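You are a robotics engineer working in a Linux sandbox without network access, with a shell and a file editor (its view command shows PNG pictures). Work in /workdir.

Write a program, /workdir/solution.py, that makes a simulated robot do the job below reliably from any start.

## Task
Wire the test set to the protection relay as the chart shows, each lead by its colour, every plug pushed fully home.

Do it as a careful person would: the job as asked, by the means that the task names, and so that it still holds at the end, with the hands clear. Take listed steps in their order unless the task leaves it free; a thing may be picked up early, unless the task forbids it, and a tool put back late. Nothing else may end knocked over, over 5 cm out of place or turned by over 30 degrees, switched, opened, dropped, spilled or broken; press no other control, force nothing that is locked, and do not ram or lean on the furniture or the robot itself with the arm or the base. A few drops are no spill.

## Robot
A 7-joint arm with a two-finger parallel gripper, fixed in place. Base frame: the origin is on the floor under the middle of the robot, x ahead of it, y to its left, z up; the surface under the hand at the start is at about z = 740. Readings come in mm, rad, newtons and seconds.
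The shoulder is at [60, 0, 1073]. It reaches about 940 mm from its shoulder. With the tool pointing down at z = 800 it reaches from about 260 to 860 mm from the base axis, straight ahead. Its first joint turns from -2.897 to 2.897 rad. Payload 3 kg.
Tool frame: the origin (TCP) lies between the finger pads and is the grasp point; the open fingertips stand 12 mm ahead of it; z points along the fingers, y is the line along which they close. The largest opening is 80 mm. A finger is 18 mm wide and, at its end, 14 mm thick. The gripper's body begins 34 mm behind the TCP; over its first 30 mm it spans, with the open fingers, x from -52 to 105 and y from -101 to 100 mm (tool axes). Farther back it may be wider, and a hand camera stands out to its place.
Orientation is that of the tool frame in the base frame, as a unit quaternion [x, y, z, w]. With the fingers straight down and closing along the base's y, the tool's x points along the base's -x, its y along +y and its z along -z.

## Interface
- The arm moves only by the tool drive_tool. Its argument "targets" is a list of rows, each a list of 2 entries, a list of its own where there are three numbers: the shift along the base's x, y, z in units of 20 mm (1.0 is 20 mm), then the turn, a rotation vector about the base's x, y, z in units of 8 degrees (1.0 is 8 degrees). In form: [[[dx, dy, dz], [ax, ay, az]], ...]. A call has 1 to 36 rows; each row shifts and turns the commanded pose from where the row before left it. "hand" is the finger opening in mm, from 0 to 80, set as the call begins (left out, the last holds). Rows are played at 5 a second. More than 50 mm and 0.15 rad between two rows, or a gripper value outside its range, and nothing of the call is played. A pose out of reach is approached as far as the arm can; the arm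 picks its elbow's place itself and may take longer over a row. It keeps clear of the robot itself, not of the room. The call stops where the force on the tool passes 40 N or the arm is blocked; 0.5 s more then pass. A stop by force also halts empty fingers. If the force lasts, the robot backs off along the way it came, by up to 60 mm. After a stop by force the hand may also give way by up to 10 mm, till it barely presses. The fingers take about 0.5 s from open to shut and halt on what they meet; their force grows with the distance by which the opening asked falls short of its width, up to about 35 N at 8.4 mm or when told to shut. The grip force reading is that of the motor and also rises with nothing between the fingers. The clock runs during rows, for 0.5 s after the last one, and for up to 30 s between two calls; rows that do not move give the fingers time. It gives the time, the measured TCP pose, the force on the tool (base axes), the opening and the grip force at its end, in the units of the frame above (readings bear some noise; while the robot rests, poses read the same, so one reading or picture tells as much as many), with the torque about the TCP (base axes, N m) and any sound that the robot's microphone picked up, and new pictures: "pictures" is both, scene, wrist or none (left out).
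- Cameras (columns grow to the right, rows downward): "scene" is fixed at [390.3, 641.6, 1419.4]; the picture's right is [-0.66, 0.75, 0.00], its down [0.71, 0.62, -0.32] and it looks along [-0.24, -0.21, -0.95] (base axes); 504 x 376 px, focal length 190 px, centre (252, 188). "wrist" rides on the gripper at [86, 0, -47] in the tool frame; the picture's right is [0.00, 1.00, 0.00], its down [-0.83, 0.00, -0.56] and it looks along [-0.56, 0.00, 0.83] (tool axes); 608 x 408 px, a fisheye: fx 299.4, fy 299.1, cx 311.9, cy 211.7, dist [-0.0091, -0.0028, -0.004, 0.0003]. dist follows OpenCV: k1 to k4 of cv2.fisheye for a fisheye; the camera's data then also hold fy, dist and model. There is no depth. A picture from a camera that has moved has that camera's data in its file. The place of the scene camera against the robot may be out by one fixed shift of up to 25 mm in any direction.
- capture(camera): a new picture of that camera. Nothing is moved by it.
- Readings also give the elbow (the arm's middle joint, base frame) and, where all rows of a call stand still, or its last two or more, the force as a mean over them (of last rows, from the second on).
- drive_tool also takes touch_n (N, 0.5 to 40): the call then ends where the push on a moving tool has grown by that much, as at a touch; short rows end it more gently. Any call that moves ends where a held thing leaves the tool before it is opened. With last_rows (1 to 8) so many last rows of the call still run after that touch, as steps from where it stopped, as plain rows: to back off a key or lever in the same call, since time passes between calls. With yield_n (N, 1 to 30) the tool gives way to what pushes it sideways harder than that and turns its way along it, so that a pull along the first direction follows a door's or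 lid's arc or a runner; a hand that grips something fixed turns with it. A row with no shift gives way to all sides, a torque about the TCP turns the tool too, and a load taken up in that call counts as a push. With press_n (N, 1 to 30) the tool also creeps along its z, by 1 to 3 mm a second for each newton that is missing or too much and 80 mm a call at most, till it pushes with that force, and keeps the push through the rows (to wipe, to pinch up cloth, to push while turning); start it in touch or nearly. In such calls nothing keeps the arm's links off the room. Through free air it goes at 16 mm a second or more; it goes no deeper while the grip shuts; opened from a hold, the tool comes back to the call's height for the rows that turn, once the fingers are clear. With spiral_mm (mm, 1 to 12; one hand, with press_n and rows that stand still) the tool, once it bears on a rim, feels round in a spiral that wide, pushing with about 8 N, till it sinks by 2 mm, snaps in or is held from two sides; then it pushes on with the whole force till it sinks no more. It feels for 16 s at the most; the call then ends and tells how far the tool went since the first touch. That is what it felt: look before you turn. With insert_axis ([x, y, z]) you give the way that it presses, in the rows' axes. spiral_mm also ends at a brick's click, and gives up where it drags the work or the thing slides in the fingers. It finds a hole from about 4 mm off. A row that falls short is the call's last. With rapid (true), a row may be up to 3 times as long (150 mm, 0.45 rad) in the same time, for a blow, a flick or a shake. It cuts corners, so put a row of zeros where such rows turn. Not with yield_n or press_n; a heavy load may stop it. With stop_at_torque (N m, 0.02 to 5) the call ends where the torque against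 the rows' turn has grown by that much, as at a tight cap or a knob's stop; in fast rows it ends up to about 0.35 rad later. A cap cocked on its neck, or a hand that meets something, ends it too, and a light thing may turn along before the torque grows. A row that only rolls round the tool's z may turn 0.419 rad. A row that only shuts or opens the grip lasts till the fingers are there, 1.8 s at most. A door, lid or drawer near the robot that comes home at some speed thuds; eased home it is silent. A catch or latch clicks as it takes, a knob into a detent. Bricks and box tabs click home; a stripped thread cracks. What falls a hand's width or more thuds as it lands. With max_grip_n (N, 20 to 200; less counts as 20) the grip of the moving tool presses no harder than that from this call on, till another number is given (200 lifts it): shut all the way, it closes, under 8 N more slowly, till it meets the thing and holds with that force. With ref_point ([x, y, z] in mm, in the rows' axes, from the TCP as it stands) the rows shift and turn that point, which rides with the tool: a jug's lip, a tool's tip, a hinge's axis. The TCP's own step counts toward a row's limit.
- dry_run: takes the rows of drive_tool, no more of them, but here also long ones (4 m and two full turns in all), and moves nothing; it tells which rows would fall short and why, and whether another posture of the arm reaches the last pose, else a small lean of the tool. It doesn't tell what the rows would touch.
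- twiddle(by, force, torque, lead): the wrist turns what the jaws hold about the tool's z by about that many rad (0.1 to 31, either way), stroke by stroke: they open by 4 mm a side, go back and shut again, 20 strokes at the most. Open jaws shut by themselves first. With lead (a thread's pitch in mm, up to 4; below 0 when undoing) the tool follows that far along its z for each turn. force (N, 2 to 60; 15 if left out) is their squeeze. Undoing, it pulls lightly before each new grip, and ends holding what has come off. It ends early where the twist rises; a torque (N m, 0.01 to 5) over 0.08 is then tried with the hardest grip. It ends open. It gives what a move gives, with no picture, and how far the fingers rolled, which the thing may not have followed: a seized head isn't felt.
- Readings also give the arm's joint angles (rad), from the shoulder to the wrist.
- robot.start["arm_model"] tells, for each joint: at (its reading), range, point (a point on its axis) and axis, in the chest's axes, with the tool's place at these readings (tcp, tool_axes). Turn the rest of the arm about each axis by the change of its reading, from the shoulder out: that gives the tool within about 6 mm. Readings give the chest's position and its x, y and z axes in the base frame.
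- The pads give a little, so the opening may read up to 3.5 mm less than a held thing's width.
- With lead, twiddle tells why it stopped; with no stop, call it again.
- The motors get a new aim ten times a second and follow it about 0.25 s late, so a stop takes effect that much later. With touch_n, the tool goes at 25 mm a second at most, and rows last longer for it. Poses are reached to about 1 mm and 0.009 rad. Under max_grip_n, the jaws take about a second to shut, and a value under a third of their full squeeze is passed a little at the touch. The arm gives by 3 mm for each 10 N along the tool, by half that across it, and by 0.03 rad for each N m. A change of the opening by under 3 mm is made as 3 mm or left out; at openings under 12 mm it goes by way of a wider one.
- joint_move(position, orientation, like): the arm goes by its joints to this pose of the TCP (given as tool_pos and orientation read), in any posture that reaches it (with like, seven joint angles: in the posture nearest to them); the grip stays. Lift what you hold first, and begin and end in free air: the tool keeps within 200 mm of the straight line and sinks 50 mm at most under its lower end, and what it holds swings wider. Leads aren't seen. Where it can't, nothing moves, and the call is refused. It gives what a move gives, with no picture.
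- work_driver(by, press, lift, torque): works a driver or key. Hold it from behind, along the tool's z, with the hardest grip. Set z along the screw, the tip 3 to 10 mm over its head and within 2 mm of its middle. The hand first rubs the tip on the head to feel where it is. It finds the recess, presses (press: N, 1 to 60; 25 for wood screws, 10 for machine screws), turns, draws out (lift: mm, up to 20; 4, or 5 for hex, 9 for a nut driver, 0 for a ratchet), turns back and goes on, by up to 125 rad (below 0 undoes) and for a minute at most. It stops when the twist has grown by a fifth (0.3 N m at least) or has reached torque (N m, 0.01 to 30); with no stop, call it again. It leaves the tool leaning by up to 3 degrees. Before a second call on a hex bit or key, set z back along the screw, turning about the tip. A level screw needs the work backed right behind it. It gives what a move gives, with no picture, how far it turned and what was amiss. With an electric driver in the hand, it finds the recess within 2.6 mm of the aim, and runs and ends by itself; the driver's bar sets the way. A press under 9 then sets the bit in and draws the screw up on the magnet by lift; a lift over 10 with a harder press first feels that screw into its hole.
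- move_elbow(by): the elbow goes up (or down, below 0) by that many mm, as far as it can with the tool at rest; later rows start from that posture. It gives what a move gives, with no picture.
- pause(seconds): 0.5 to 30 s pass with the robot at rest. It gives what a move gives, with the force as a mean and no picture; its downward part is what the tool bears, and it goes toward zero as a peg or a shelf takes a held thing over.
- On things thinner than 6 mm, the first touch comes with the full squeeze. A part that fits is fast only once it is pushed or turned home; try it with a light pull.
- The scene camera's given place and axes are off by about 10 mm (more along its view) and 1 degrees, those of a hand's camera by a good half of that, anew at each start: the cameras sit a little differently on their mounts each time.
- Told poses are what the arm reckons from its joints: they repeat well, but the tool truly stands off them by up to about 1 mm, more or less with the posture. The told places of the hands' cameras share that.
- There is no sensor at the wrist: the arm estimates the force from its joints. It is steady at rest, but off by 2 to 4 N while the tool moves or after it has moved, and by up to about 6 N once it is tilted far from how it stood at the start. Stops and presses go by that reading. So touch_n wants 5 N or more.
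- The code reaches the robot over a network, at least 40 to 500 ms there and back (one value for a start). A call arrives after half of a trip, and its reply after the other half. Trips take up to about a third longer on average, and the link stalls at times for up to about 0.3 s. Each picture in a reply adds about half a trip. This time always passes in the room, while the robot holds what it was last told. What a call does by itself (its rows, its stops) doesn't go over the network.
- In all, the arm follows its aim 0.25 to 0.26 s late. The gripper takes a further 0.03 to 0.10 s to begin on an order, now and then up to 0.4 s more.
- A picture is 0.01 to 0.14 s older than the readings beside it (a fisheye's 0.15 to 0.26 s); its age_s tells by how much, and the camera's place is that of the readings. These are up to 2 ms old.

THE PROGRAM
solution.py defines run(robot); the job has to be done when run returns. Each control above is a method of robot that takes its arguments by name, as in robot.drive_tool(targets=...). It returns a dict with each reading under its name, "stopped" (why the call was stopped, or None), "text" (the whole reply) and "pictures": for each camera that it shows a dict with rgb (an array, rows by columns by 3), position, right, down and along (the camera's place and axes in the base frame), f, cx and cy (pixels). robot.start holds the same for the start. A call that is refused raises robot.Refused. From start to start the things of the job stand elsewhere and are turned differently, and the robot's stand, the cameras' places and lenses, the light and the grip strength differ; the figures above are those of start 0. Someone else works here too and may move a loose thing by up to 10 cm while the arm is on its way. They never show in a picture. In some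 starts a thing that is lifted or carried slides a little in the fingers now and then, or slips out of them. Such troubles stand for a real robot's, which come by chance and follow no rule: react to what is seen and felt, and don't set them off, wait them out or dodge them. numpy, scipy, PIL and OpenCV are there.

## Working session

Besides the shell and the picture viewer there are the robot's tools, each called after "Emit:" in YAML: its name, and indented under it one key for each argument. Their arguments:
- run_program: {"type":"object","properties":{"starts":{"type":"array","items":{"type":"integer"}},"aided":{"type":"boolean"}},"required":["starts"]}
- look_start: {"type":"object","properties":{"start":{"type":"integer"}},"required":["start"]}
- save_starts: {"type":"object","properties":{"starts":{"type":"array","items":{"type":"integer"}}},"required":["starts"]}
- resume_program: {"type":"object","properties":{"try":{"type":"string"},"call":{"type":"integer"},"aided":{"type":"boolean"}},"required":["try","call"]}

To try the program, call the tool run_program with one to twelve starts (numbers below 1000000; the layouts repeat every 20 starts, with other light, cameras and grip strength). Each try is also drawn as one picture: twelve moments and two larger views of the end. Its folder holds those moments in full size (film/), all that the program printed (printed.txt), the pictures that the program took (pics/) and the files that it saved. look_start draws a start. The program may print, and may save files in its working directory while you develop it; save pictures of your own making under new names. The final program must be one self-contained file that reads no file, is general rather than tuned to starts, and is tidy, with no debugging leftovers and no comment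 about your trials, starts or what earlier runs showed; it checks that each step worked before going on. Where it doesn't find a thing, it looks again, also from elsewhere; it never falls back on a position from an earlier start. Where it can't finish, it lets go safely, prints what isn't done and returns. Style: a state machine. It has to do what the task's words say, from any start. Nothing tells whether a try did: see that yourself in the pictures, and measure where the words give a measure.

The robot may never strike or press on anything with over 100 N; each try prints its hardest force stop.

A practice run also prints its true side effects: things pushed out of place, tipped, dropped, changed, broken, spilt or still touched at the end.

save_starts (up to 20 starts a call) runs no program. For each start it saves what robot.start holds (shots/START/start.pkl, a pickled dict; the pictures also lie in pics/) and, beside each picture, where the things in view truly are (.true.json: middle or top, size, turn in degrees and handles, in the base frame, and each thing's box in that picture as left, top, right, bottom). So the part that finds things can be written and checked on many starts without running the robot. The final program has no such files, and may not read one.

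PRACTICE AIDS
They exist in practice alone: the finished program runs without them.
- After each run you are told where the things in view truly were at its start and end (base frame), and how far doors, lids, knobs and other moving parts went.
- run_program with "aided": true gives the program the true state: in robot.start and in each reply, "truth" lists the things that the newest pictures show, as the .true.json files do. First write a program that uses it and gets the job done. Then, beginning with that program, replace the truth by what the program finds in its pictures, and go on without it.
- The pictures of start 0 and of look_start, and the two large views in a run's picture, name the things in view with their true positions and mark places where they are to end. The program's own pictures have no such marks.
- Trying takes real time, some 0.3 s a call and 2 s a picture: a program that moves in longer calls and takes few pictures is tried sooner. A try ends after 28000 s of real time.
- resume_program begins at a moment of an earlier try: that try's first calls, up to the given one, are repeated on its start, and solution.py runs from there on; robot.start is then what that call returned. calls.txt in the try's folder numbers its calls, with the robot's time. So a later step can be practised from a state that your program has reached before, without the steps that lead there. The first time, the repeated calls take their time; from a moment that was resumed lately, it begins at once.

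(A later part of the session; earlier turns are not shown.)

```bash
cd /workdir && cat src/f_grasp.py
```

```text
# ---------------------------------------------------------------- choosing a grip

CAMERA_PLACE = np.array([86.3, 0.0, -47.3])     # in the tool's frame
WRIST_LENGTH = 207.0    # from the wrist's middle to the TCP
EASY_ROLLS = (-75.0, 160.0)     # of the hand's yaw against the arm's bearing
TILT = 12.0             # the usual lean: lifts the hand's front over the cases, keeps the camera off the bench
SEATING_TILTS = (9.0, 30.0)     # between which the hand may lean at a socket
HOME_DEPTH = 13.5       # from the panel to the middle of a plug that is fully home
CORD_LENGTH = 450.0
WIDE_PLAY = 14.0        # the most by which the fingers open wider than what they take
BODY_CORNER = np.array([24.0, 101.0, -34.0])    # of the flat underside of the hand's body
HAND_UNDERSIDE = grid([-1, 0, 1], np.linspace(-1, 1, 21), [1]) * BODY_CORNER
HAND_BODY = np.concatenate([
    grid([-30, 30], np.linspace(-101, 101, 11), [-60, -90]),
    grid([-52], [-30, 0, 30], [-55, -90]),
    grid([72, 96], [-18, 0, 18], [-40]), grid([106], [-18, 0, 18], [-54, -75])])


def fingertip_drop(tilt):
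    """How far the fingers' lowest edge lies under the TCP."""
    return 12 * np.cos(np.radians(tilt)) + 9 * abs(np.sin(np.radians(tilt)))


def finger_points(gap):
    """Points on the outside of both fingers, in the tool's frame."""
    one = np.concatenate([grid([-9, 0, 9], [0, 7, 14], [12, 0]), grid([-10, 10], [12, 19, 26], [-16]),
                          grid([-11, 11], [20, 29, 38], [-30])]) + [0, gap / 2, 0]
    return np.concatenate([one, one * [1, -1, 1]])


def room_under_body(plug, position, axes):
    """How far a plug's top stays from the underside of the hand's body when that comes down to this pose."""
    along = np.linspace(PLUG_TAIL, PLUG_SHOULDER, 12)
    top = plug.at(along) + np.outer(np.interp(along, [PLUG_TAIL, PLUG_REAR], [2.6, PLUG_HALF]), UP)
    points = (top - position) @ axes
    below = (BODY_CORNER[2] - points[:, 2]) / axes[2, 2]
    beside = (np.abs(points + np.outer(below, axes[2])) - BODY_CORNER)[:, :2].max(1) - PLUG_HALF
    return np.maximum(below + 1.0, beside).min()


def strain(points, yaws, tilt):
    """A cost for tool poses that the arm may not take: the wrist near the robot's own body, or rolled to its stop."""
    wrists = points - WRIST_LENGTH * np.sin(np.radians(tilt)) * heading(yaws)
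    cramped = np.maximum(350.0 - np.linalg.norm(wrists[..., :2], axis=-1), 0.0)
    rolled = np.maximum(np.abs(wrap(yaws - bearing(points) - np.mean(EASY_ROLLS))) - np.ptp(EASY_ROLLS) / 2, 0.0)
    return 0.2 * cramped + 0.004 * cramped ** 2 + 0.15 * rolled


def seated_plug(colour, case, index):
    return Plug(colour, case.socket(index) - HOME_DEPTH * heading(case.yaw), case.yaw)


def same_plug(one, other):
    return other is not None and one.colour == other.colour and np.linalg.norm(one.centre - other.centre) < 11


@dataclass
class Grip:
    plug: Plug
    point: np.ndarray       # the place on the lead that comes between the fingers
    along: float            # how far that is along the lead from the plug's middle, toward its tip
    yaw: float
    tilt: float
    gap: float
    position: np.ndarray    # of the TCP
    cost: float
    direct: bool = False    # fit to put the plug in with
    pull_back: float = 0.0  # how far to draw the plug out from under cords before lifting it

    @property
    def axes(self):
        return hand_axes(self.yaw, self.tilt)

    @property
    def on_cord(self):
        return self.along < PLUG_TAIL

    @property
    def widths(self):
        """The least and the most that the opening may read when the fingers hold what they should."""
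        if self.on_cord:
            return 1.2, 5.2
        return (10.3, 12.8) if PLUG_REAR < self.along < PLUG_SHOULDER else (3.0, 12.8)


class Clutter:
    """What lies on the bench and sticks out of the cases, as far as the hand has to mind it."""

    def __init__(self, views, loose, seated, cases, bench, failed, moves):
        self.views, self.loose, self.seated, self.cases, self.bench = views, loose, seated, cases, bench
        self.failed = failed
        self.middle = between(*cases)
        self.move_costs = 7.0 + 2.0 * np.minimum(moves, 5)      # of a grip that only serves to move a lead's plug

    def cords_near(self, points, margin):
        """The places round these points (2 mm apart) over which there is a cord, each at the least height it can have.

        Gives them with their colours. Loose plugs are left out.
        """
        low, high = points.min(0) - margin, points.max(0) + margin
        places = grid(np.arange(low[0], high[0], 2.0), np.arange(low[1], high[1], 2.0), [self.bench])
        places = places[cdist(places[:, :2], points[:, :2]).min(1) < margin]
        cells = places[:, None] + np.outer([2.0, 6.0, 10.0, 14.0, 19.0, 24.0, 30.0, 36.0, 42.0], UP)
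        votes = steep_labels(self.views, cells)
        for plug in self.loose:
            if plug.match > 0 and plug.distance(points).min() < margin + 60:
                nearest = min(self.views, key=lambda view: np.linalg.norm(view.position - plug.centre))
                for view, vote in zip(self.views, votes):
                    mine = vote == plug.colour
                    rim = 2.0 * view.focal[0] / np.linalg.norm(view.position - plug.centre)
                    mine[mine] = outline_distance(view, plug.parts(), view.project(cells[mine])) < rim
                    vote[mine] = BARE if view is nearest else HIDDEN
        taken = (votes < BARE).any(0) & ~(votes == BARE).any(0)
        rows = np.flatnonzero(taken.any(1))
        levels = taken[rows].argmax(1)
        votes = votes[:, rows, levels]
        return cells[rows, levels], votes[(votes < BARE).argmax(0), np.arange(len(rows))]

    def clearance(self, position, axes, gap, without):
        """How far the hand, coming straight down to this pose, stays from the cases, the rack and the plugs."""
        points = position + np.concatenate([HAND_BODY, finger_points(gap)]) @ axes.T
        whole = np.concatenate([points, position + HAND_UNDERSIDE @ axes.T])
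        off_rack = (self.middle.local(whole)[:, :2] - RACK_CORNER).max(1).min()
        room = min(off_rack, *(case.distance(whole).min() - 2.0 for case in self.cases))
        for plug in self.seated + self.loose:
            if np.linalg.norm(plug.centre - position) < 170 and not same_plug(plug, without):
                raised = points.copy()
                raised[:, 2] = np.maximum(points[:, 2], plug.centre[2])
                stiff_cord = 22.0 if plug.centre[2] > self.bench + 30 else 0.0
                room = min(room, plug.distance(raised, stiff_cord).min(), room_under_body(plug, position, axes))
        return room

    def within_reach(self, point, yaw):
        turn = wrap(yaw - self.middle.yaw)
        return (-100 < turn < 150 and -110 < turn + wrap(self.middle.yaw - bearing(point)) < 170
                and 290 < np.linalg.norm(point[:2]) < 870)

    def failures(self, point, radius):
        return sum(np.linalg.norm(place - point) < radius for place in self.failed)

    def grip_at(self, plug, point, along, yaw, tilt, width, play, lowest, cords):
        """The grip whose fingertips come down to the height lowest, costed by what is in their way; None if none fits.

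        The fingers open by play more than the width; where grips have failed, a wide opening is preferred.
        """
        if not self.within_reach(point, yaw):
            return None
        axes, gap = hand_axes(yaw, tilt), width + play
        position = point + axes[:, 2] * (lowest + fingertip_drop(tilt) - point[2]) / axes[2, 2]
        room = self.clearance(position, axes, gap, plug)
        if room < 0.5:
            return None
        x, y, _ = np.abs((cords - point) @ frame(yaw)).T
        height = cords[:, 2] - lowest
        beside = np.where(x < 11.5, y - gap / 2, np.inf)
        trodden = 0.3 if point[2] < self.bench + 2 * CORD_RADIUS + 0.5 else np.where(height > 7, 0.2, 0.05)
        weights = np.select([beside < 0.5, beside < 14, beside < 4 + 0.85 * height], [0.5, trodden, 0.05])
        cost = (weights.sum() + max(0.0, 3 - room) + 0.06 * abs(tilt - TILT) + 0.01 * abs(wrap(yaw - self.middle.yaw))
                + 0.3 * max(8 - play, 0) + 0.6 * (WIDE_PLAY - play) * min(self.failures(point, 40), 1)
                + 5.0 * self.failures(point, 22 if along < PLUG_TAIL else 9) + strain(position, yaw, tilt))
        return Grip(plug, point, along, yaw, tilt, gap, position, cost)

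    def plug_grips(self, plug):
        """The ways to take a lying plug itself, the best first."""
        cords, _ = self.cords_near(plug.at(np.array([-25.0, 0.0, 25.0])), 52.0)
        on_plug = (cords - plug.centre) @ frame(plug.yaw)
        across = on_plug[(np.abs(on_plug[:, 1]) < 7) & (on_plug[:, 0] < PLUG_TIP + 2), 0]
        awry = 1.5 * (max(plug.centre[2] - self.bench - PLUG_HALF - 5, 0) + max(abs(plug.pitch) - 7, 0))
        move_cost = self.move_costs[plug.colour]
        found = []
        places = [*product((-10.0, -13.0, -7.0, -4.0, -1.0, 4.0, -18.0, -26.0, 21.0), (0, -8, 8, -16, 16, -25, 25)),
                  *product((-5.0,), (-35, 35, -45, 45))]
        hands = [(TILT, 8.0), (TILT, 5.5), (20.0, 7.0)] + [(TILT, WIDE_PLAY)] * bool(self.failed)
        for (along, skew), backward, (tilt, play) in product(places, (0, 180), hands):
            width = 2 * PLUG_HALF if -29 < along < 22 else 8.0
            width = width / np.cos(np.radians(skew)) + 20 * np.tan(np.radians(abs(skew)))
            point = plug.at(along)
            lowest = max(self.bench, point[2] - PLUG_HALF - 3) + 0.8
            grip = self.grip_at(plug, point, along, wrap(plug.yaw + skew + backward), tilt, width, play, lowest, cords)
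            if grip:
                ahead = across[across > along]
                askew = awry + 0.5 * abs(tilt - plug.pitch - np.clip(tilt - plug.pitch, *SEATING_TILTS))
                grip.direct = askew < move_cost and -13 <= along <= -1 and not backward
                grip.pull_back = PLUG_TIP + 8 - ahead.min() if len(ahead) > 2 else 0.0
                grip.cost += 0.003 * skew ** 2 + 0.02 * abs(skew) + 0.03 * grip.pull_back
                grip.cost += askew + 0.12 * abs(along + 9) if grip.direct else move_cost + 0.05 * abs(along + 4)
                found.append(grip)
        return sorted(found, key=lambda grip: grip.cost)

    def cord_grips(self, plug, cord, lengths):
        """The ways to take the cord that leads to a plug. lengths: how far each of its points is from the plug."""
        if len(cord) < 5:
            return []
        cords, colours = self.cords_near(cord, 50.0)
        seen = np.sum([labels_at(view, cord) == plug.colour for view in self.views], 0)
        found = []
        for i in range(1, len(cord) - 2, 2):
            if seen[i - 1:i + 2].min() < 2 or cord[i, 2] > self.bench + 28 or np.ptp(cord[max(i - 3, 0):i + 4, 2]) > 12:
                continue
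            itself = (colours == plug.colour) & (cdist(cords[:, :2], cord[max(i - 4, 0):i + 5, :2]).min(1) < 4.4)
            others = cords[~itself & (np.linalg.norm(cords - cord[i], axis=1) < 70)]
            way = bearing(cord[max(i - 2, 0)] - cord[i + 2])
            lowest = max(self.bench - 0.5, cord[i, 2] - 9)
            play = WIDE_PLAY if self.failed else 9.0
            for backward, skew, tilt in product((0, 180), (0, -20, 20), (6.0, 16.0)):
                grip = self.grip_at(plug, cord[i], PLUG_TAIL - lengths[i], wrap(way + skew + backward), tilt,
                                    2 * CORD_RADIUS + 0.35 * abs(skew), play, lowest, others)
                if grip:
                    grip.cost += self.move_costs[plug.colour] + 1.5 + 0.05 * abs(skew) + 0.02 * lengths[i]
                    found.append(grip)
        return found

    def grips(self, plug, partner):
        """All ways to take hold of a loose plug, the best first. partner: the lead's other plug, if that is known."""
        found = self.plug_grips(plug) if plug.match > 0 else []
        move_cost = self.move_costs[plug.colour]
        if not found or found[0].cost > move_cost + 1.5:
            if plug.match > 0:
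                cord = trace_cord(self.views, plug, self.bench, 220.0)
                found += self.cord_grips(plug, cord, CORD_STEP * np.arange(len(cord)))
            if partner is not None and min([grip.cost for grip in found], default=np.inf) > move_cost + 5:
                cord = trace_cord(self.views, partner, self.bench, CORD_LENGTH - 60)
                lengths = CORD_LENGTH - CORD_STEP * np.arange(len(cord))
                found += self.cord_grips(plug, cord[lengths < 250][::-1], lengths[lengths < 250][::-1])
        return sorted(found, key=lambda grip: grip.cost)

    def resting_place(self, grip, start, partner):
        """Where to take the gripped point from start, and the hand's yaw there, to leave the plug free to be picked up.

        That is near where it lay, since a springy lead that is moved far takes its other end and its neighbours along.
        A plug that is held by its cord trails behind. partner: the lead's other plug, if that is known.
        """
        plug, middle = grip.plug, self.middle
        targets = middle.at(*grid(np.arange(-80.0, 30.0 - WORK_DEPTH, -10.0), np.arange(-320.0, 381.0, 10.0), [0.0]).T)
        targets[:, 2] = self.bench + (CORD_RADIUS if grip.on_cord else PLUG_HALF)
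        shifts = np.linalg.norm((targets - grip.point)[:, :2], axis=1)
        if grip.on_cord:
            span = np.linalg.norm((plug.centre - grip.point)[:2])
            ways = (plug.centre - targets) * [1, 1, 0]
            pulled = np.linalg.norm(ways, axis=1) - span
            yaws = bearing(ways)
            turns = wrap(grip.yaw - middle.yaw) + wrap(yaws - bearing(plug.centre - grip.point))
            straight = wrap(bearing(targets) - middle.yaw)
            hands = middle.yaw + np.clip(turns, np.maximum(straight + EASY_ROLLS[0], -80), 120)
            costs = 0.3 * np.maximum(35 - pulled, 0) + 0.04 * (shifts - pulled)
        else:
            span = -grip.along
            backward = abs(wrap(grip.yaw - plug.yaw)) > 90
            hands = np.full(len(targets), middle.yaw + 125.0 * backward)
            yaws = hands + 180.0 * backward
            costs = 0.005 * np.linalg.norm((targets - start)[:, :2], axis=1)
        centres = targets + span * heading(yaws)
        ahead, left, _ = middle.local(centres).T
        turned = np.abs(wrap(yaws - middle.yaw))
        costs += (0.025 * shifts + 0.2 * np.maximum(ahead + 85 + 0.7 * np.minimum(turned, 60) * (np.abs(left) < 330), 0)
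                  + 0.1 * np.maximum(-240 - ahead, 0) + 0.05 * np.maximum(turned - 60, 0)
                  + strain(targets, hands, grip.tilt))
        for other in self.loose:
            side = middle.local(other.centre)[1]
            costs += 1.5 * (not same_plug(other, plug)) * ((left - side) * (middle.local(plug.centre)[1] - side) < 0)
        if any(same_plug(other, partner) for other in self.seated):
            costs += 0.3 * np.maximum(np.linalg.norm(targets - partner.centre, axis=1) - CORD_LENGTH - grip.along + 30, 0)
        best = np.argsort(costs)[:400]
        cords, colours = self.cords_near(np.concatenate([centres[best], [plug.centre]]), 45.0)
        cords = cords[colours != plug.colour]
        if partner is not None:
            cords = np.concatenate([cords] + 5 * [trace_cord(self.views, partner, self.bench, 100.0)])
        for i in best:
            x, y, _ = ((cords - centres[i]) @ frame(yaws[i])).T
            costs[i] += 0.08 * np.sum((np.abs(x + 8) < 18) & (np.abs(y) < 27)) + 0.06 * np.sum((np.abs(x) < 35) & (np.abs(y) < 8))
            passed = np.linspace(plug.centre, centres[i], 30)
            costs[i] += 0.06 * np.sum(cdist(cords[:, :2], passed[:, :2]).min(1) < 5)
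            costs[i] += 50 * (self.clearance(targets[i] + 9 * UP, hand_axes(hands[i], grip.tilt), 24.0, plug) < 3)
            costs[i] += sum(20 for other in self.loose if not same_plug(other, plug)
                            and other.distance(centres[i] + np.outer([-25, -10, 5, 25], heading(yaws[i]))).min() < 24)
        i = best[costs[best].argmin()]
        return targets[i], hands[i]
```

```bash
cd /workdir && cat my/show.py; cat src/a_head.py; cat src/g_arm.py; sed -n 228,300p src/h_job.py
```

```text
# usage: show.py run cols scale call...   (pictures by call number from rec/)
import sys,pickle,cv2,numpy as np
run=sys.argv[1]; cols=int(sys.argv[2]); sc=float(sys.argv[3]); ims=[]
import glob,os
have=sorted(int(os.path.basename(f)[:4]) for f in glob.glob(f'/workdir/runs/{run}/rec/*.pkl'))
for c in sys.argv[4:]:
    c=min(have,key=lambda h:abs(h-int(c)))
    d=pickle.load(open(f'/workdir/runs/{run}/rec/{c:04d}.pkl','rb'))
    im=np.ascontiguousarray(d['r']['pictures']['wrist']['rgb'][::-1,::-1,::-1]).astype(np.uint8)
    im=cv2.resize(im,None,fx=sc,fy=sc,interpolation=cv2.INTER_CUBIC if sc>1 else cv2.INTER_AREA)
    cv2.putText(im,f"{c} {d['state']}",(3,14),0,0.5,(0,255,255),1); ims.append(im)
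H,W=ims[0].shape[:2]; o=np.zeros(((len(ims)+cols-1)//cols*H,cols*W,3),np.uint8)
for k,i in enumerate(ims): o[k//cols*H:k//cols*H+H,k%cols*W:k%cols*W+W]=i
cv2.imwrite('/workdir/my/t.png',o)
"""Wire a current injection test set to a protection relay as its hook-up chart shows.

Lengths are in mm and angles in degrees, in the robot's base frame, unless said otherwise.
Only the hand camera is used; its true place on the hand is measured at the start.
"""
from dataclasses import dataclass, replace
from functools import cached_property
from itertools import combinations, permutations, product

import cv2
import numpy as np
from scipy.optimize import least_squares
from scipy.spatial.distance import cdist
from scipy.spatial.transform import Rotation

# The leads, in the order of the test set's sockets and of the chart's rows.
COLOURS = ("red", "yellow", "blue", "black", "green", "white")

# The two instruments have the same case, with a row of six sockets in its upright front.
BENCH_Z = 740.0
SOCKET_HEIGHT = 45.0
SOCKET_PITCH = 38.0
RING_RADIUS = 11.8
HOLE_RADIUS = 4.4
CASE_HALF_WIDTH = 128.0
CASE_DEPTH = 150.0
CASE_HEIGHT = 90.0

# The free part of the bench, from the middle between the two rows of sockets.
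WORK_DEPTH = 355.0
WORK_HALF_WIDTH = 430.0
RACK_CORNER = (-135.0, -415.0)      # (ahead, left) of the spare leads' rack, which the hand stays out of

UP = np.array([0.0, 0.0, 1.0])


# ---------------------------------------------------------------- geometry

def heading(yaw):
    """The level unit vector at this angle from the base's x."""
    a = np.radians(yaw)
    return np.stack([np.cos(a), np.sin(a), np.zeros_like(a)], -1)


def bearing(v):
    return np.degrees(np.arctan2(v[..., 1], v[..., 0]))


def wrap(angle):
    return (angle + 180.0) % 360.0 - 180.0


def frame(yaw, pitch=0.0):
    """Axes (ahead, left, up) as columns; a positive pitch raises the first."""
    return Rotation.from_euler("ZY", [yaw, -pitch], degrees=True).as_matrix()


def hand_axes(yaw, tilt):
    """Tool axes: fingers down and leaning by tilt toward yaw, the camera behind them."""
    return frame(yaw, tilt) * [-1.0, 1.0, -1.0]


def grid(*axes):
    return np.stack(np.meshgrid(*axes, indexing="ij"), -1).reshape(-1, len(axes)).astype(float)


@dataclass
class Case:
    """An instrument: the middle of its row of sockets and the way that plugs go in."""
    centre: np.ndarray
    yaw: float

    @cached_property
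    def axes(self):
        return frame(self.yaw)

    def at(self, ahead, left, up):
        return self.centre + np.stack(np.broadcast_arrays(ahead, left, up), -1) @ self.axes.T

    def socket(self, index):
        return self.at(0.0, (2.5 - index) * SOCKET_PITCH, 0.0)

    def local(self, points):
        return (points - self.centre) @ self.axes

    def corners(self, margin=0.0):
        half = CASE_HALF_WIDTH + margin
        return self.at(*grid([-margin, CASE_DEPTH + margin], [-half, half],
                             [4.0 - SOCKET_HEIGHT - margin, CASE_HEIGHT - SOCKET_HEIGHT + margin]).T)

    def distance(self, points):
        """How far the points are from the case."""
        p = self.local(points)
        out = np.stack([np.abs(p[..., 0] - CASE_DEPTH / 2) - CASE_DEPTH / 2, np.abs(p[..., 1]) - CASE_HALF_WIDTH,
                        p[..., 2] - (CASE_HEIGHT - SOCKET_HEIGHT)], -1)
        return np.linalg.norm(np.maximum(out, 0.0), axis=-1) + np.minimum(out.max(-1), 0.0)


def between(one, other):
    """The frame in the middle between two cases' rows of sockets."""
    return Case((one.centre + other.centre) / 2, one.yaw + wrap(other.yaw - one.yaw) / 2)

# ---------------------------------------------------------------- the arm

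STILL = [[0.0, 0.0, 0.0], [0.0, 0.0, 0.0]]


class Arm:
    """Straight moves of the tool through given poses, and the newest readings."""

    def __init__(self, robot):
        self.robot = robot
        self.reply = robot.start

    @property
    def position(self):
        return np.array(self.reply["tool_pos"], float)

    @property
    def axes(self):
        return Rotation.from_quat(self.reply["orientation"]).as_matrix()

    @property
    def gap(self):
        return self.reply["finger_gap"]

    @property
    def force(self):
        return np.array(self.reply["contact_force"], float)

    @property
    def stopped(self):
        return bool(self.reply["stopped"])

    def drive(self, rows, **options):
        self.reply = self.robot.drive_tool(targets=rows, **options)
        return not self.stopped

    def rows_to(self, poses, steps):
        position, axes, rows = self.position, self.axes, []
        for (goal, goal_axes), step in zip(poses, np.broadcast_to(steps, len(poses))):
            goal_axes = axes if goal_axes is None else goal_axes
            shift = goal - position
            turn = Rotation.from_matrix(goal_axes @ axes.T).as_rotvec(degrees=True)
            count = int(np.ceil(max(np.linalg.norm(shift) / step, np.linalg.norm(turn) / 7.5, 1)))
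            rows += [[(shift / count / 20).tolist(), (turn / count / 8).tolist()]] * count
            position, axes = goal, goal_axes
        return rows

    def move(self, *poses, step=40.0, settle=0, **options):
        """Go through the poses (position, axes or None). True if the tool got there.

        step: the length of a row, one for all poses or one for each.
        """
        rows = self.rows_to(poses, step) + [STILL] * settle
        while len(rows) > 36:
            if not self.drive(rows[:30], **{k: v for k, v in options.items() if k != "pictures"}):
                return False
            rows = rows[30:]
        return self.drive(rows, **options) and np.linalg.norm(self.position - poses[-1][0]) < 4

    def swing_to(self, position, axes):
        """Go by the joints, in free air, into the posture with the elbow up."""
        turn = np.radians(bearing(position))
        roll = np.radians(-wrap(bearing(axes[:, 1]) - 90 - bearing(position)))
        try:
            self.reply = self.robot.joint_move(position=position.tolist(), like=[turn, 0.3, 0.0, 2.1, 0.0, 0.7, roll],
                                               orientation=Rotation.from_matrix(axes).as_quat().tolist())
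        except self.robot.Refused:
            self.move((position, axes))

    def raise_elbow(self):
        try:
            self.reply = self.robot.move_elbow(by=300)
        except self.robot.Refused:
            pass

    def posture_astray(self):
        """Whether the elbow has swung aside or the wrist has flipped over."""
        joints = self.reply["joint angles"]
        return abs(joints[2]) > 0.7 or abs(joints[4]) > 1.9 or abs(wrap(np.degrees(joints[0]) - bearing(self.position))) > 40

    def heard(self, sound):
        return any(line.startswith("heard") and sound in line for line in self.reply["text"].splitlines())

    def push(self, way, force, **options):
        """Press along way with this force. True if something snapped in."""
        self.drive([STILL] * 9, press_n=force, insert_axis=way.tolist(), **options)
        return self.heard("snap")

    def set_gap(self, gap):
        self.drive([STILL] * 3, hand=gap)

    def picture_from(self, *poses, **options):
        self.move(*poses, settle=2, pictures="wrist", **options)
        if self.stopped or "wrist" not in (self.reply.get("pictures") or {}):
            self.reply = {**self.reply, **self.robot.capture(camera="wrist")}
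        return self.reply["pictures"]["wrist"]

    def survey(self):
        """Look over the bench for the loose plugs, and check that the cases stand where they did."""
        wanted = [c for c in LEADS if self.open_ends(c) and self.faults[c] < self.patience]
        if not wanted:
            return self.inspect if self.located else self.relocate
        middle = self.middle
        region = self.region(middle.centre, (-WORK_DEPTH, CASE_DEPTH), (-WORK_HALF_WIDTH, WORK_HALF_WIDTH))
        first = [(-160, 260), (-195, 0), (-240, -240)][::1 if middle.local(self.arm.position)[1] > 0 else -1]
        aside = 25.0 * heading(137.0 * sum(self.faults))
        self.views = []
        for places in (first, [(-130, -130), (-300, 130)], [(-70, 380), (-110, 130), (-320, -130), (-100, -360)]):
            self.views += [self.look_down(middle.at(ahead, left, 0.0) + aside * (places is not first), 270.0)
                           for ahead, left in places]
            if places is first and not self.located and self.cases_moved():
                return self.relocate
            self.loose = [plug for c in wanted for plug in find_plugs(self.views, c, region, len(self.open_ends(c)))]
            if len(self.loose) == sum(len(self.open_ends(c)) for c in wanted):
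                break
        self.loose += self.hidden_plugs(wanted)
        if self.loose:
            return self.choose
        for colour in wanted:
            self.fault(colour, "it is not to be seen", 3.0)
        return self.survey

    def cases_moved(self):
        for which, case in enumerate(self.cases):
            free = [index for end, index in self.sockets.items() if end[1] == which and end not in self.seated]
            if free and has_moved(self.views, case, free, which == TEST_SET):
                return True
        return False

    def hidden_plugs(self, colours):
        """A plug that cannot be seen is taken to lie where its cord is lost from sight."""
        hidden = []
        for colour in colours:
            known = [plug for plug in self.loose + [self.seated_end(colour)] if plug and plug.colour == colour]
            if len(known) == 1:
                cord = trace_cord(self.views, known[0], self.bench, CORD_LENGTH)
                way = bearing(cord[-1] - cord[max(len(cord) - 6, 0)])
                hidden.append(Plug(colour, cord[-1] + (CORD_LENGTH + 35 - CORD_STEP * len(cord)) * heading(way), way))
        return hidden

    def choose(self):
        """Go on with a lead that is begun, or take up the next; pick the plug to take and the socket that it goes to."""
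        note(" ".join(f"{COLOURS[p.colour]}({self.middle.local(p.centre)[0]:.0f},{self.middle.local(p.centre)[1]:.0f},{wrap(p.yaw - self.middle.yaw):.0f},{p.match:.2f})" for p in self.loose))
        begun = [plug.colour for plug in self.loose if len(self.open_ends(plug.colour)) == 1]
        if begun:
            colour = min(begun, key=lambda c: self.faults[c] // 4)
            if self.faults[colour] >= 5 and self.restarts[colour] < 3:
                self.goal = next(end for end in self.seated if end[0] == colour)
                return self.unplug
        else:
            drapes = [Drape([self.plug_at_home((c, which)) for which in (TEST_SET, RELAY)], self.middle) for c in LEADS]
            colour = next_lead(self.loose, drapes, [c for c in LEADS if not self.open_ends(c)], self.covered_leads())
        clutter = self.clutter()
        plugs = [plug for plug in self.loose if plug.colour == colour]
        choices = []
        for plug in plugs:
            for grip, end in product(clutter.grips(plug, self.partner(plug))[:1], self.open_ends(colour)):
                trouble = sum(second_trouble(plug, self.plug_at_home(end), other) for other in plugs if other is not plug)
                choices.append((grip.cost + trouble, grip, end))
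        if not choices:
            self.fault(colour, "no place was found at which it can be taken", 3.0)
            return self.survey
        # A plug that has to be moved anyway is moved while both ends are free and no plug of its own is over it.
        if len(plugs) == 2 and self.moves[colour] < 3 and plugs[0].distance(plugs[1].centre) > 20:
            choices = [choice for choice in choices if not choice[1].direct and choice[1].cost < 20] or choices
        _, self.grip, self.goal = min(choices, key=lambda choice: choice[0])
        return self.look_closely

    def covered_leads(self):
        """covered[a, b]: lead b lies on lead a, and nearer to a's plugs than a lies on b, if it does."""
```

```bash
cd /workdir && cat src/d_plugs.py
```

```text
# ---------------------------------------------------------------- finding plugs and cords

BARE, HIDDEN, UNCLEAR = range(len(COLOURS), len(COLOURS) + 3)   # pixel labels beside the leads' colours

# A plug along its axis, from its middle: round shroud, chamfered square body, conical tail.
PLUG_TIP, PLUG_SHOULDER, PLUG_REAR, PLUG_TAIL = 31.5, 11.5, -20.2, -31.5
PLUG_HALF = 6.0
CORD_RADIUS = 2.0


def prism(*sections):
    return np.array([[s, y, z] for s, outline in sections for y, z in outline])


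def circle(radius):
    return radius * heading(np.arange(0.0, 360.0, 30.0))[:, :2]


def octagon(half, chamfer=2.0):
    return [p for a, b in product((-1, 1), (-1, 1))
            for p in ((a * half, b * (half - chamfer)), (a * (half - chamfer), b * half))]


PLUG_PARTS = (
    prism((PLUG_TIP, circle(3.8)), (PLUG_SHOULDER, circle(3.8))),
    prism((PLUG_SHOULDER, octagon(PLUG_HALF)), (PLUG_REAR + 1, octagon(PLUG_HALF)), (PLUG_REAR, octagon(PLUG_HALF - 1))),
    prism((PLUG_REAR, circle(4.4)), (PLUG_TAIL, circle(2.6))),
    prism((PLUG_TAIL, circle(CORD_RADIUS)), (PLUG_TAIL - 9, circle(CORD_RADIUS))),
)


@dataclass
class Plug:
    colour: int
    centre: np.ndarray
    yaw: float
    pitch: float = 0.0
    match: float = 0.0
    twin: object = None     # the lead's other plug, whose colour is no evidence against this one

    @cached_property
    def axes(self):
        return frame(self.yaw, self.pitch)

    def at(self, along):
        return self.centre + np.multiply.outer(along, self.axes[:, 0])

    def parts(self):
        axes = self.axes
        return [self.centre + part @ axes.T for part in PLUG_PARTS]

    def distance(self, points, cord=0.0):
        """How far the points are from the plug and this length of its cord, taken as a bar as thick as its body."""
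        along = np.clip((points - self.centre) @ self.axes[:, 0], PLUG_TAIL + 6 - cord, PLUG_TIP - 6)
        return np.linalg.norm(points - self.at(along), axis=-1) - PLUG_HALF


def outline_distance(view, parts, pixels):
    """Pixel distance outside (below 0: inside) the outline of convex parts, each given by its corners."""
    nearest = np.full(len(pixels), np.inf)
    for part in parts:
        corners = view.project(part)
        corners = corners[cv2.convexHull(corners.astype(np.float32), returnPoints=False)[:, 0]]
        edges = np.roll(corners, -1, 0) - corners
        normals = edges[:, ::-1] * [1, -1] / (np.linalg.norm(edges, axis=1, keepdims=True) + 1e-9)
        nearest = np.minimum(nearest, (pixels @ normals.T - (corners * normals).sum(1)).max(1))
    return nearest


def paint(mask, view, corners, value=1):
    """Fill the outline of a convex thing; its edges are sampled because the lens bends them."""
    share = np.linspace(0, 1, 9)[:, None]
    for a, b, c in combinations(corners, 3):
        rim = np.concatenate([a + share * (b - a), b + share * (c - b), c + share * (a - c)])
        cv2.fillPoly(mask, [np.round(view.project(rim)).astype(np.int32)], value)


def finger_parts(gap):
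    """The pads and the links behind them, in the tool's frame, with a margin."""
    parts = []
    for side in (-1, 1):
        inner = gap / 2 - 1.5
        parts.append(grid([-10, 10.5], [side * inner, side * (inner + 17)], [-13, 13.5]))
        parts.append(np.concatenate([grid([-12, 12], [side * (inner + 8), side * (inner + 18)], [-2]),
                                     grid([-14, 14], [side * (inner + 12), side * (inner + 42)], [-36])]))
    return parts


def label_pixels(view, cases, tool, gap):
    """Give each pixel the colour of the lead that it shows, or BARE (bench), HIDDEN (hand, cases) or UNCLEAR."""
    height, width = view.rgb.shape[:2]
    hidden = (~view.within(grid(range(height), range(width))[:, ::-1])).reshape(height, width).astype(np.uint8)
    position, axes = tool
    for part in finger_parts(gap) + [grid([-20, 22], [-105, 105], [-33, -40])]:
        paint(hidden, view, position + part @ axes.T)
    for case in cases:
        paint(hidden, view, case.corners(1.0))
    paint(hidden, view, np.array([case.at(ahead, 0.0, 4.0 - SOCKET_HEIGHT)
                                  for case in cases for ahead in (8.0, CASE_DEPTH)]))
    seen = hidden == 0

    level = np.log(cv2.GaussianBlur(view.rgb, (0, 0), 0.5) + 6)
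    shade = level - np.median(level[seen], 0) if seen.any() else level
    for tolerance in (0.55, 0.3):
        cast = shade - shade.mean(-1, keepdims=True)
        bench = (seen & (np.abs(cast).max(-1) < 0.06) & (np.abs(shade.mean(-1)) < tolerance)).astype(np.float32)
        weight = smooth(bench)[..., None]
        shade = level - smooth(level * bench[..., None]) / np.maximum(weight, 1e-12)

    red, green, blue = np.moveaxis(shade, -1, 0)
    light, cool = shade.mean(-1), blue - red
    tests = {"yellow": (np.minimum(red, green) - blue > 0.42) & (light > -0.9),
             "red": red - green > 0.5,
             "green": (green - red > 0.42) & (green - blue > 0.08),
             "blue": (cool > 0.72) & (blue - green > 0.2)}
    off_fringe = cv2.dilate(np.any(list(tests.values()), 0).astype(np.uint8), np.ones((5, 5))) == 0
    tests = {"white": off_fringe & (light > 0.0) & (cool > 0.07) & (cool + 0.3 * light > 0.17),
             "black": off_fringe & (light < -0.22) & (np.clip(5 * cool, -0.1, 0.8) - light > 1.0), **tests}
    near_plain = cv2.dilate((tests["white"] | tests["black"]).astype(np.uint8), np.ones((7, 7))) > 0
    labels = np.full((height, width), BARE, np.uint8)
    labels[np.where(off_fringe, cool > 0.14, near_plain | ((cool > 0.14) & (light > 0.05)))] = UNCLEAR
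    for colour, test in tests.items():
        labels[test] = COLOURS.index(colour)
    labels[~seen] = HIDDEN
    return labels


def smooth(image):
    """A blur that is mostly local but reaches far where there is nothing near."""
    small = cv2.resize(image, None, fx=0.25, fy=0.25, interpolation=cv2.INTER_AREA)
    small = cv2.GaussianBlur(small, (0, 0), 3) + 0.01 * cv2.GaussianBlur(small, (0, 0), 25)
    return cv2.resize(small, image.shape[1::-1])


def labels_at(view, points):
    """The labels of the pixels that show these points."""
    pixels = np.round(view.project(points)).astype(int)
    inside = view.within(pixels)
    pixels = np.where(inside[..., None], pixels, 0)
    return np.where(inside, view.labels[pixels[..., 1], pixels[..., 0]], HIDDEN)


def steep_labels(views, points):
    """labels_at for each view, but for each point only from the three nearest views that see it steeply."""
    ways = np.stack([view.position - points for view in views])
    distances = np.linalg.norm(ways, axis=-1)
    votes = np.where(ways[..., 2] > 0.6 * distances, np.stack([labels_at(view, points) for view in views]), HIDDEN)
    ranks = np.where(votes == HIDDEN, np.inf, distances).argsort(0).argsort(0)
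    return np.where(ranks < 3, votes, HIDDEN)


def evidence_round(view, plug, margin):
    """The pixels on and round a plug that show bench or its colour, and which of them show its colour."""
    parts = plug.parts()
    corners = view.project(np.concatenate(parts))
    scale = view.focal[0] / np.linalg.norm(plug.centre - view.position)
    stride = max(1, int(scale / 1.3))
    low = np.maximum(corners.min(0) - margin * scale, 0).astype(int)
    high = np.minimum(corners.max(0) + margin * scale, view.labels.shape[::-1]).astype(int)
    pixels = grid(range(low[0], high[0], stride), range(low[1], high[1], stride))
    distance = outline_distance(view, parts, pixels) / scale
    labels = view.labels[tuple(pixels[:, ::-1].astype(int).T)]
    known = (distance < margin) & ((labels == plug.colour) | (labels == BARE))
    if plug.twin is not None and plug.twin.distance(plug.centre) < 70:
        known &= (distance < 0) | (outline_distance(view, plug.twin.parts(), pixels) > 2.0 * scale)
    share_seen = known[distance < 0].mean() if (distance < 0).any() else 0.0
    return pixels[known], (labels == plug.colour)[known].astype(float), scale, share_seen


def fit_plug(views, guess, moves, stiffness):
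    """Fit a plug's outline to the views. moves: the allowed changes of (x, y, z, yaw, pitch), one a row.

    How far its colour bleeds over the outline is fitted too, or that would be taken for nearness.
    """
    def moved(x):
        change = x[:-1] @ moves
        return replace(guess, centre=guess.centre + change[:3], yaw=guess.yaw + change[3], pitch=guess.pitch + change[4])

    def misfit(x, evidence, blur):
        parts = moved(x).parts()
        errors = [np.clip(0.5 - (outline_distance(view, parts, pixels) - x[-1]) / (blur * scale), 0, 1) - own
                  for view, (pixels, own, scale, _) in zip(views, evidence)]
        return np.concatenate(errors + [x * [*stiffness, 2.0]])

    x = np.zeros(len(moves) + 1)
    for margin, blur in ((6.0, 4.0), (3.0, 1.5)):
        evidence = [evidence_round(view, moved(x), margin) for view in views]
        step = least_squares(lambda dx: misfit(x + dx - 1, evidence, blur), np.ones(len(x)),
                             diff_step=0.05, xtol=0.01, ftol=1e-3, max_nfev=15)
        x = x + step.x - 1
    plug = moved(x)
    plug.match = outline_match(views, plug)
    return plug


def outline_match(views, plug):
    """The overlap (0 to 1) of a plug's outline with its colour, lessened where little of it is seen."""
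    both = either = 0.0
    shares = []
    for view in views:
        pixels, own, scale, share_seen = evidence_round(view, plug, 3.0)
        inside = outline_distance(view, plug.parts(), pixels) < 0
        both += (inside * own).sum()
        either += np.maximum(inside, own).sum()
        shares.append(share_seen)
    return both / max(either, 1.0) * min(1.0, max(shares) / 0.6)


def plug_pattern():
    """Places (along, across) on a plug seen from above, just to its left, just to its right and before its tip."""
    places = grid(np.arange(-42.0, 41.0, 2.0), np.arange(-11.0, 11.1, 2.0))
    along, across = places[:, 0], np.abs(places[:, 1])
    radius = np.select([along > PLUG_SHOULDER, along > PLUG_REAR, along > PLUG_TAIL], [3.8, PLUG_HALF, 3.3], CORD_RADIUS)
    beside = (across > radius + 2.5) & (across < radius + 7) & (along < PLUG_TIP)
    return (places[(across < radius) & (along < PLUG_TIP)], places[beside & (places[:, 1] > 0)],
            places[beside & (places[:, 1] < 0)], places[(along > PLUG_TIP + 3) & (across < 6)])


def plug_guesses(views, colour, region, cell=2.0):
    """Poses at which a plug of this colour may lie. region: a 2-d array of points at a lying plug's height.

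    One free side is enough, as the lead's other plug may lie against the other.
    """
    votes = steep_labels(views, region)
    bare = (votes == BARE).any(0)
    own = (votes == colour).any(0) & ~bare
    density = cv2.GaussianBlur(own.astype(np.float32), (0, 0), 5 / cell)
    cores = (density > 0.4) & (density == cv2.dilate(density, np.ones((9, 9))))
    filled, own = np.pad(own + 0.5 * (~own & ~bare), 40), np.pad(own, 40)
    yaws = np.arange(0.0, 360.0, 7.5)
    turns = np.stack([heading(yaws)[:, :2], heading(yaws + 90)[:, :2]], 1)
    on, *round_about = [np.round(places @ turns / cell).astype(int) + 40 for places in plug_pattern()]
    shifts = grid(range(-9, 10), range(-9, 10)).astype(int)
    row_way = bearing(region[1, 0] - region[0, 0])

    def mean_over(image, cells, offsets):
        return image[cells[:, None, None, 0] + offsets[..., 0], cells[:, None, None, 1] + offsets[..., 1]].mean(-1)

    guesses = []
    for core in np.argwhere(cores)[np.argsort(-density[cores])[:8]]:
        cells = np.clip(core + shifts, 0, np.array(region.shape[:2]) - 1)
        cells = cells[~bare[cells[:, 0], cells[:, 1]]]
        left, right, before = (mean_over(own, cells, offsets) for offsets in round_about)
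        score = mean_over(filled, cells, on) - 0.7 * np.minimum(left, right) - 0.15 * np.maximum(left, right) - 0.15 * before
        points = region[cells[:, 0], cells[:, 1]]
        for _ in range(2):
            best, turn = np.unravel_index(score.argmax(), score.shape)
            if score[best, turn] > 0.55:
                guesses.append(Plug(colour, points[best], wrap(row_way + yaws[turn]), match=score[best, turn]))
                score[guesses[-1].distance(points[:, None] - 4.0 * heading(row_way + yaws)) < 4] = 0
    return distinct(guesses)


def distinct(plugs):
    kept = []
    for plug in sorted(plugs, key=lambda p: -p.match):
        if all(other.distance(plug.at(-4.0)) > 2 for other in kept):
            kept.append(plug)
    return kept


def settle_plug(views, guess, twin, most=2):
    """The best fit of a lying plug near the guess, pointing either way, to the most nearest views."""
    guess = replace(guess, twin=twin, match=0.0)
    views = sorted((v for v in views if evidence_round(v, guess, 1.0)[3] > 0.3),
                   key=lambda v: np.linalg.norm(v.position - guess.centre))[:most]
    if not views:
        return guess
    turned = replace(guess, centre=guess.at(PLUG_SHOULDER + PLUG_REAR), yaw=wrap(guess.yaw + 180), pitch=-guess.pitch)
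    free = [0, 1, 2, 3, 4] if len(views) > 1 else [0, 1, 3]
    stiffness = np.array([0.02, 0.02, 0.5, 0.02, 0.4])[free]
    return max((fit_plug(views, g, np.eye(5)[free], stiffness) for g in (guess, turned)), key=lambda p: p.match)


def find_plugs(views, colour, region, count):
    """Up to count plugs of this colour that lie in the region, on the bench or else on a heap of cords."""
    found = []
    for lift in (0.0, 10.0, 20.0):
        guesses = [guess for guess in plug_guesses(views, colour, region + lift * UP)
                   if all(plug.distance(guess.at(-4.0)) > 3 for plug in found)][:4]
        for guess in guesses:
            others = [other for other in found + guesses if guess.distance(other.at(-4.0)) > 2 and count == 2]
            plug = settle_plug(views, guess, min(others, key=lambda other: guess.distance(other.centre), default=None))
            if plug.match > 0.62 and plug.centre[2] < region[0, 0, 2] + 30:
                found = distinct(found + [plug])
        if len(found) >= count:
            break
    return found[:count]


CORD_STEP = 5.0


def trace_cord(views, plug, bench, length):
    """Points CORD_STEP apart along the cord that leaves a plug, as far as it can be followed."""
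    penalties = []
    for view in views:
        own = (view.labels == plug.colour).astype(np.uint8)
        off = cv2.distanceTransform(1 - own, cv2.DIST_L2, 3)
        depth = cv2.distanceTransform(own, cv2.DIST_L2, 3)
        penalty = np.minimum(0.3 + 0.4 * off, np.where(view.labels == BARE, 2.0, 0.8))
        penalties.append(np.where(own, 0.3 - 0.15 * np.minimum(depth, 2.0), penalty).astype(np.float32) - 0.8)
    turns, climbs = grid([-27, -16, -7, 0, 7, 16, 27], [-2.5, 0, 2.5]).T
    paths, yaws, costs = plug.at(np.array([[PLUG_TAIL]])), np.array([plug.yaw + 180.0]), np.zeros(1)
    for _ in range(int(length / CORD_STEP)):
        yaw = yaws[:, None] + turns
        tips = paths[:, -1:] + CORD_STEP * heading(yaw) + np.outer(climbs, UP)
        tips[..., 2] = np.maximum(tips[..., 2], bench + CORD_RADIUS)
        cost = costs[:, None] + (turns / 27) ** 2 * 0.7 + 0.06 * np.abs(climbs) + 0.006 * (tips[..., 2] - bench)
        for view, penalty in zip(views, penalties):
            cost += view.sample(penalty, tips)
        if paths.shape[1] > 4:
            retraced = np.linalg.norm(tips[:, :, None] - paths[:, None, :-4], axis=-1).min(-1) < 3.5
            cost += 2.0 * retraced
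        order = np.argsort(cost.ravel())
        states = np.column_stack([tips.reshape(-1, 3) / [1.5, 1.5, 2.5], yaw.ravel() / 10]).round()[order]
        keep = order[np.sort(np.unique(states, axis=0, return_index=True)[1])[:120]]
        paths = np.concatenate([paths[keep // len(turns)], tips.reshape(-1, 1, 3)[keep]], 1)
        yaws, costs = yaw.ravel()[keep], cost.ravel()[keep]
    seen = np.flatnonzero(np.any([labels_at(view, paths[0]) == plug.colour for view in views], 0))
    seen = np.append(0, seen)
    breaks = np.flatnonzero(np.diff(seen) * CORD_STEP > 70)
    return paths[0, :seen[breaks[0] if len(breaks) else -1] + 1]


def covers(views, colour, cord):
    """{colour of a lead that lies over this cord: how far along the cord it first does}."""
    along = np.arange(0.0, CORD_STEP * (len(cord) - 1), 1.0)
    points = np.stack([np.interp(along, CORD_STEP * np.arange(len(cord)), axis) for axis in cord.T], 1)
    round_about = np.concatenate([radius * heading(np.arange(0.0, 360.0, 15.0)) for radius in (3.5, 6.0)])
    votes = np.stack([labels_at(view, points) for view in views])
    distances = np.stack([np.linalg.norm(points - view.position, axis=1) for view in views])
    nearest = np.where(votes == HIDDEN, np.inf, distances).argmin(0)
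    labels = votes[nearest, np.arange(len(points))]
    # Black and white are not told next to a strong colour, so a gap in them proves nothing.
    covered = (labels != colour) & (labels < BARE if COLOURS[colour] in ("black", "white") else labels != HIDDEN)
    found = {}
    for i in np.flatnonzero(covered[1:] & covered[:-1]):
        others = labels_at(views[nearest[i]], points[i] + round_about)
        others = others[(others != colour) & (others < BARE)]
        if len(others) >= 3:
            found.setdefault(int(np.bincount(others).argmax()), along[i])
    return found
```

```bash
cd /workdir && for f in runs/01[2-9]*/notes.txt; do grep -B4 "the fingers shut to 1[3-9]" $f | grep -E "along|shut [0-9]" | paste - - | sed "s|^|$(echo $f | cut -d/ -f2) |" | cut -c1-190; done | grep -v -E "019_start(67|79)"; echo; sed -n 255,290p runs/019_start79/notes.txt | cut -c1-200
```

```text
012_start2 [164 419s] red (0, 1) [-99.1  91.5 -36.9] yaw -4 pitch -1 match 0.84 along -1.0 skew 0 tilt 12.0 gap 20 cost 3.0 pull 0	[168 427s] shut 15.7
012_start2 [174 442s] red (0, 1) [-98.3  91.7 -36.9] yaw -3 pitch -0 match 0.86 along -1.0 skew 0 tilt 12.0 gap 20 cost 10.1 pull 0	[178 450s] shut 15.4
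013_start15 [216 546s] yellow (1, 1) [-178.3   26.4  -31.2] yaw 20 pitch -20 match 0.79 along -10.0 skew 0 tilt 12.0 gap 17 cost 6.0 pull 0	[220 553s] shut 15.3
013_start15 [226 569s] yellow (1, 1) [-178.7   28.5  -33. ] yaw 22 pitch -17 match 0.78 along -1.0 skew 0 tilt 12.0 gap 17 cost 7.6 pull 0	[230 576s] shut 15.7
013_start15 [269 681s] red (0, 1) [-199.4 -145.8  -36.4] yaw -21 pitch -1 match 0.87 along -10.0 skew 0 tilt 12.0 gap 20 cost 0.6 pull 8	[273 689s] shut 16.3
013_start15 [279 705s] red (0, 1) [-199.5 -145.9  -36.5] yaw -22 pitch -1 match 0.86 along -26.0 skew 0 tilt 12.0 gap 20 cost 8.6 pull 9	[283 713s] shut 16.1
013_start15 [289 729s] red (0, 1) [-199.6 -146.6  -35.6] yaw -22 pitch -1 match 0.86 along -1.0 skew 8 tilt 12.0 gap 23 cost 1.5 pull 0	[293 736s] shut 15.9
013_start15 [432 1118s] red (0, 1) [-101.1   13.9  -33.7] yaw -13 pitch -14 match 0.78 along -1.0 skew 8 tilt 12.0 gap 23 cost 8.5 pull 0	[436 1125s] shut 16.1
013_start15 [565 1459s] red (0, 1) [-226.9  -31.8  -36.7] yaw -10 pitch 0 match 0.84 along -1.0 skew 0 tilt 12.0 gap 20 cost 1.3 pull 0	[569 1467s] shut 16.3
013_start15 [583 1507s] red (0, 1) [-223.9  -38.2  -36.7] yaw -14 pitch 0 match 0.84 along 4.0 skew 0 tilt 12.0 gap 20 cost 7.7 pull 0	[587 1515s] shut 15.9
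013_start15 [593 1533s] red (0, 1) [-224.1  -39.3  -36.8] yaw -15 pitch 0 match 0.86 along -7.0 skew 16 tilt 12.0 gap 26 cost 9.8 pull 0	[597 1541s] shut 15.9
013_start15 [705 1865s] red (0, 1) [-244.5  -69.9  -36.4] yaw -51 pitch 0 match 0.87 along -10.0 skew 0 tilt 12.0 gap 20 cost 1.2 pull 20	[709 1873s] shut 16.3
013_start15 [753 2011s] red (0, 1) [-236.5  -63.8  -36.1] yaw -64 pitch 0 match 0.87 along -10.0 skew 0 tilt 12.0 gap 20 cost 0.8 pull 0	[757 2019s] shut 16.3
013_start15 [816 2207s] red (0, 1) [-232.6  -61.6  -36. ] yaw -61 pitch -1 match 0.86 along -1.0 skew 0 tilt 12.0 gap 20 cost 2.6 pull 26	[820 2216s] shut 16.1
013_start15 [856 2304s] red (0, 1) [-240.1  -43.2  -36.4] yaw -66 pitch -3 match 0.87 along -10.0 skew 0 tilt 12.0 gap 20 cost 3.2 pull 0	[860 2314s] shut 15.0
013_start6 [729 1700s] red (0, 1) [-126.3 -190.7  -37.7] yaw -86 pitch -0 match 0.87 along -10.0 skew 0 tilt 12.0 gap 20 cost 2.8 pull 0	[733 1710s] shut 15.7
013_start6 [739 1727s] red (0, 1) [-126.3 -191.   -37.5] yaw -85 pitch -2 match 0.88 along -1.0 skew 0 tilt 20.0 gap 19 cost 3.7 pull 0	[743 1737s] shut 15.7
013_start6 [761 1788s] red (0, 1) [-129.3 -190.1  -37.7] yaw -77 pitch -0 match 0.86 along -18.0 skew 0 tilt 12.0 gap 20 cost 9.4 pull 0	[765 1799s] shut 16.2
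013_start7 [77 241s] yellow (1, 1) [-205.8 -144.4  -35.9] yaw -32 pitch 2 match 0.79 along -10.0 skew 0 tilt 12.0 gap 20 cost 0.6 pull 0	[81 251s] shut 16.1
013_start7 [87 273s] yellow (1, 1) [-208.1 -146.5  -34.1] yaw -40 pitch 3 match 0.82 along 4.0 skew 0 tilt 12.0 gap 20 cost 8.1 pull 0	[91 282s] shut 16.1
013_start7 [164 520s] black (3, 1) [-154.2   66.3  -36.3] yaw 33 pitch -1 match 0.86 along -13.0 skew 25 tilt 12.0 gap 31 cost 7.0 pull 0	[168 535s] shut 18.2
013_start7 [601 1760s] shut 15.9	
013_start9 [611 1549s] yellow (1, 0) [-171.3  153.8  -31.2] yaw 61 pitch -20 match 0.81 along -7.0 skew 0 tilt 12.0 gap 20 cost 2.2 pull 0	[615 1557s] shut 15.6
013_start9 [621 1573s] yellow (1, 0) [-172.   153.7  -31. ] yaw 61 pitch -20 match 0.81 along 4.0 skew -0 tilt 12.0 gap 20 cost 8.7 pull 0	[625 1581s] shut 15.9
013_start9 [643 1625s] yellow (1, 0) [-171.6  155.3  -30.6] yaw 60 pitch -20 match 0.82 along -18.0 skew 0 tilt 12.0 gap 20 cost 9.2 pull 0	[647 1633s] shut 15.3
013_start9 [682 1718s] yellow (1, 0) [-176.1  158.7  -33.4] yaw 54 pitch -13 match 0.76 along -13.0 skew 0 tilt 12.0 gap 20 cost 1.9 pull 0	[686 1726s] shut 15.6
013_start9 [704 1771s] yellow (1, 0) [-197.   166.4  -35.3] yaw 31 pitch -4 match 0.80 along -10.0 skew 0 tilt 12.0 gap 20 cost 1.5 pull 0	[708 1778s] shut 15.9
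015_start30 [190 667s] blue (2, 0) [-89.6 -65.1 -14.6] yaw 9 pitch 11 match 0.88 along -4.0 skew 0 tilt 12.0 gap 20 cost 7.8 pull 24	[193 674s] shut 15.7
015_start30 [200 696s] blue (2, 0) [-89.6 -65.8 -14.3] yaw 11 pitch 11 match 0.87 along -13.0 skew 0 tilt 12.0 gap 20 cost 8.2 pull 22	[203 703s] shut 15.6
015_start30 [210 724s] blue (2, 0) [-88.4 -65.8 -14.3] yaw 13 pitch 10 match 0.86 along -26.0 skew 0 tilt 12.0 gap 20 cost 9.0 pull 25	[213 732s] shut 15.3
019_start71 [122 429s] blue (2, 0) [-108.3  -33.1  -37.8] yaw -12 pitch -0 match 0.87 along -1.0 skew 0 tilt 12.0 gap 18 cost 7.7 pull 0	[125 443s] shut 12.8

[284 1045s] look_closely
[285 1049s] green (4, 1) [ -76.8 -160.2  -39.4] yaw 58 pitch 0 match 0.89 along -36.5 skew -13 tilt 16.0 gap 20 cost 12.3 pull 0
[285 1049s] grasp
[287 1058s] short 0.9 gap 19.9 [0.0, -0.8, 0.7]
[288 1060s] shut 4.6
[288 1060s] put_down
[288 1060s] to [-180. -270.  -43.] 34
[289 1066s] left [-1. -0. 14.] 4.6 [-0.7, 1.4, 0.1]
[290 1068s] let_go
[294 1082s] survey
[297 1090s] choose
[297 1090s] green(-150,-182,54,0.90) green(-154,-245,38,0.90)
[297 1090s] ['green'] [0.] []
[297 1090s] look_closely
[298 1095s] green (4, 1) [-154.  -244.5  -36.3] yaw 38 pitch 7 match 0.89 along -10.0 skew 0 tilt 20.0 gap 19 cost 1.7 pull 0
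[298 1095s] grasp
[300 1103s] short 0.7 gap 18.7 [-0.1, -0.3, 0.0]
[301 1105s] shut 11.6
[301 1105s] carry
[303 1115s] gap 11.6 [-0.8, -1.4, 0.6]
[303 1115s] insert
[305 1125s] spiral [-2.1 -0.4 -1.7] [-1.2 -1.2 -0.2] stopped in row 9: it sank and bears again, or is held from two sides; the commanded pose is now the measured one
[307 1130s] force 23.0
[307 1130s] touch [-17.5  -0.1   0.8] end [ 2.5 -0.8 -1.5] snap True gap 11.6 [-21.7, 2.7, 5.1]
[307 1130s] let_go
[311 1141s] survey
[314 1148s] choose
[314 1148s] green(-156,-164,33,0.87)
[314 1148s] look_closely
[315 1152s] green (4, 0) [-155.4 -163.6  -37.1] yaw 33 pitch -1 match 0.84 along -10.0 skew 0 tilt 12.0 gap 20 cost 0.5 pull 0
[315 1152s] grasp
[317 1160s] short 1.6 gap 20.0 [-0.1, -1.7, 0.6]
[318 1162s] shut 15.9
[318 1162s] !! green lead: the fingers shut to 16 mm, not on the lead alone
[318 1162s] let_go
[322 1176s] survey
```

```bash
cd /workdir && rm -f my/t.png; python3 my/show.py 019_start79 2 1.1 314 315 403 449
```

```text
(no output)
```

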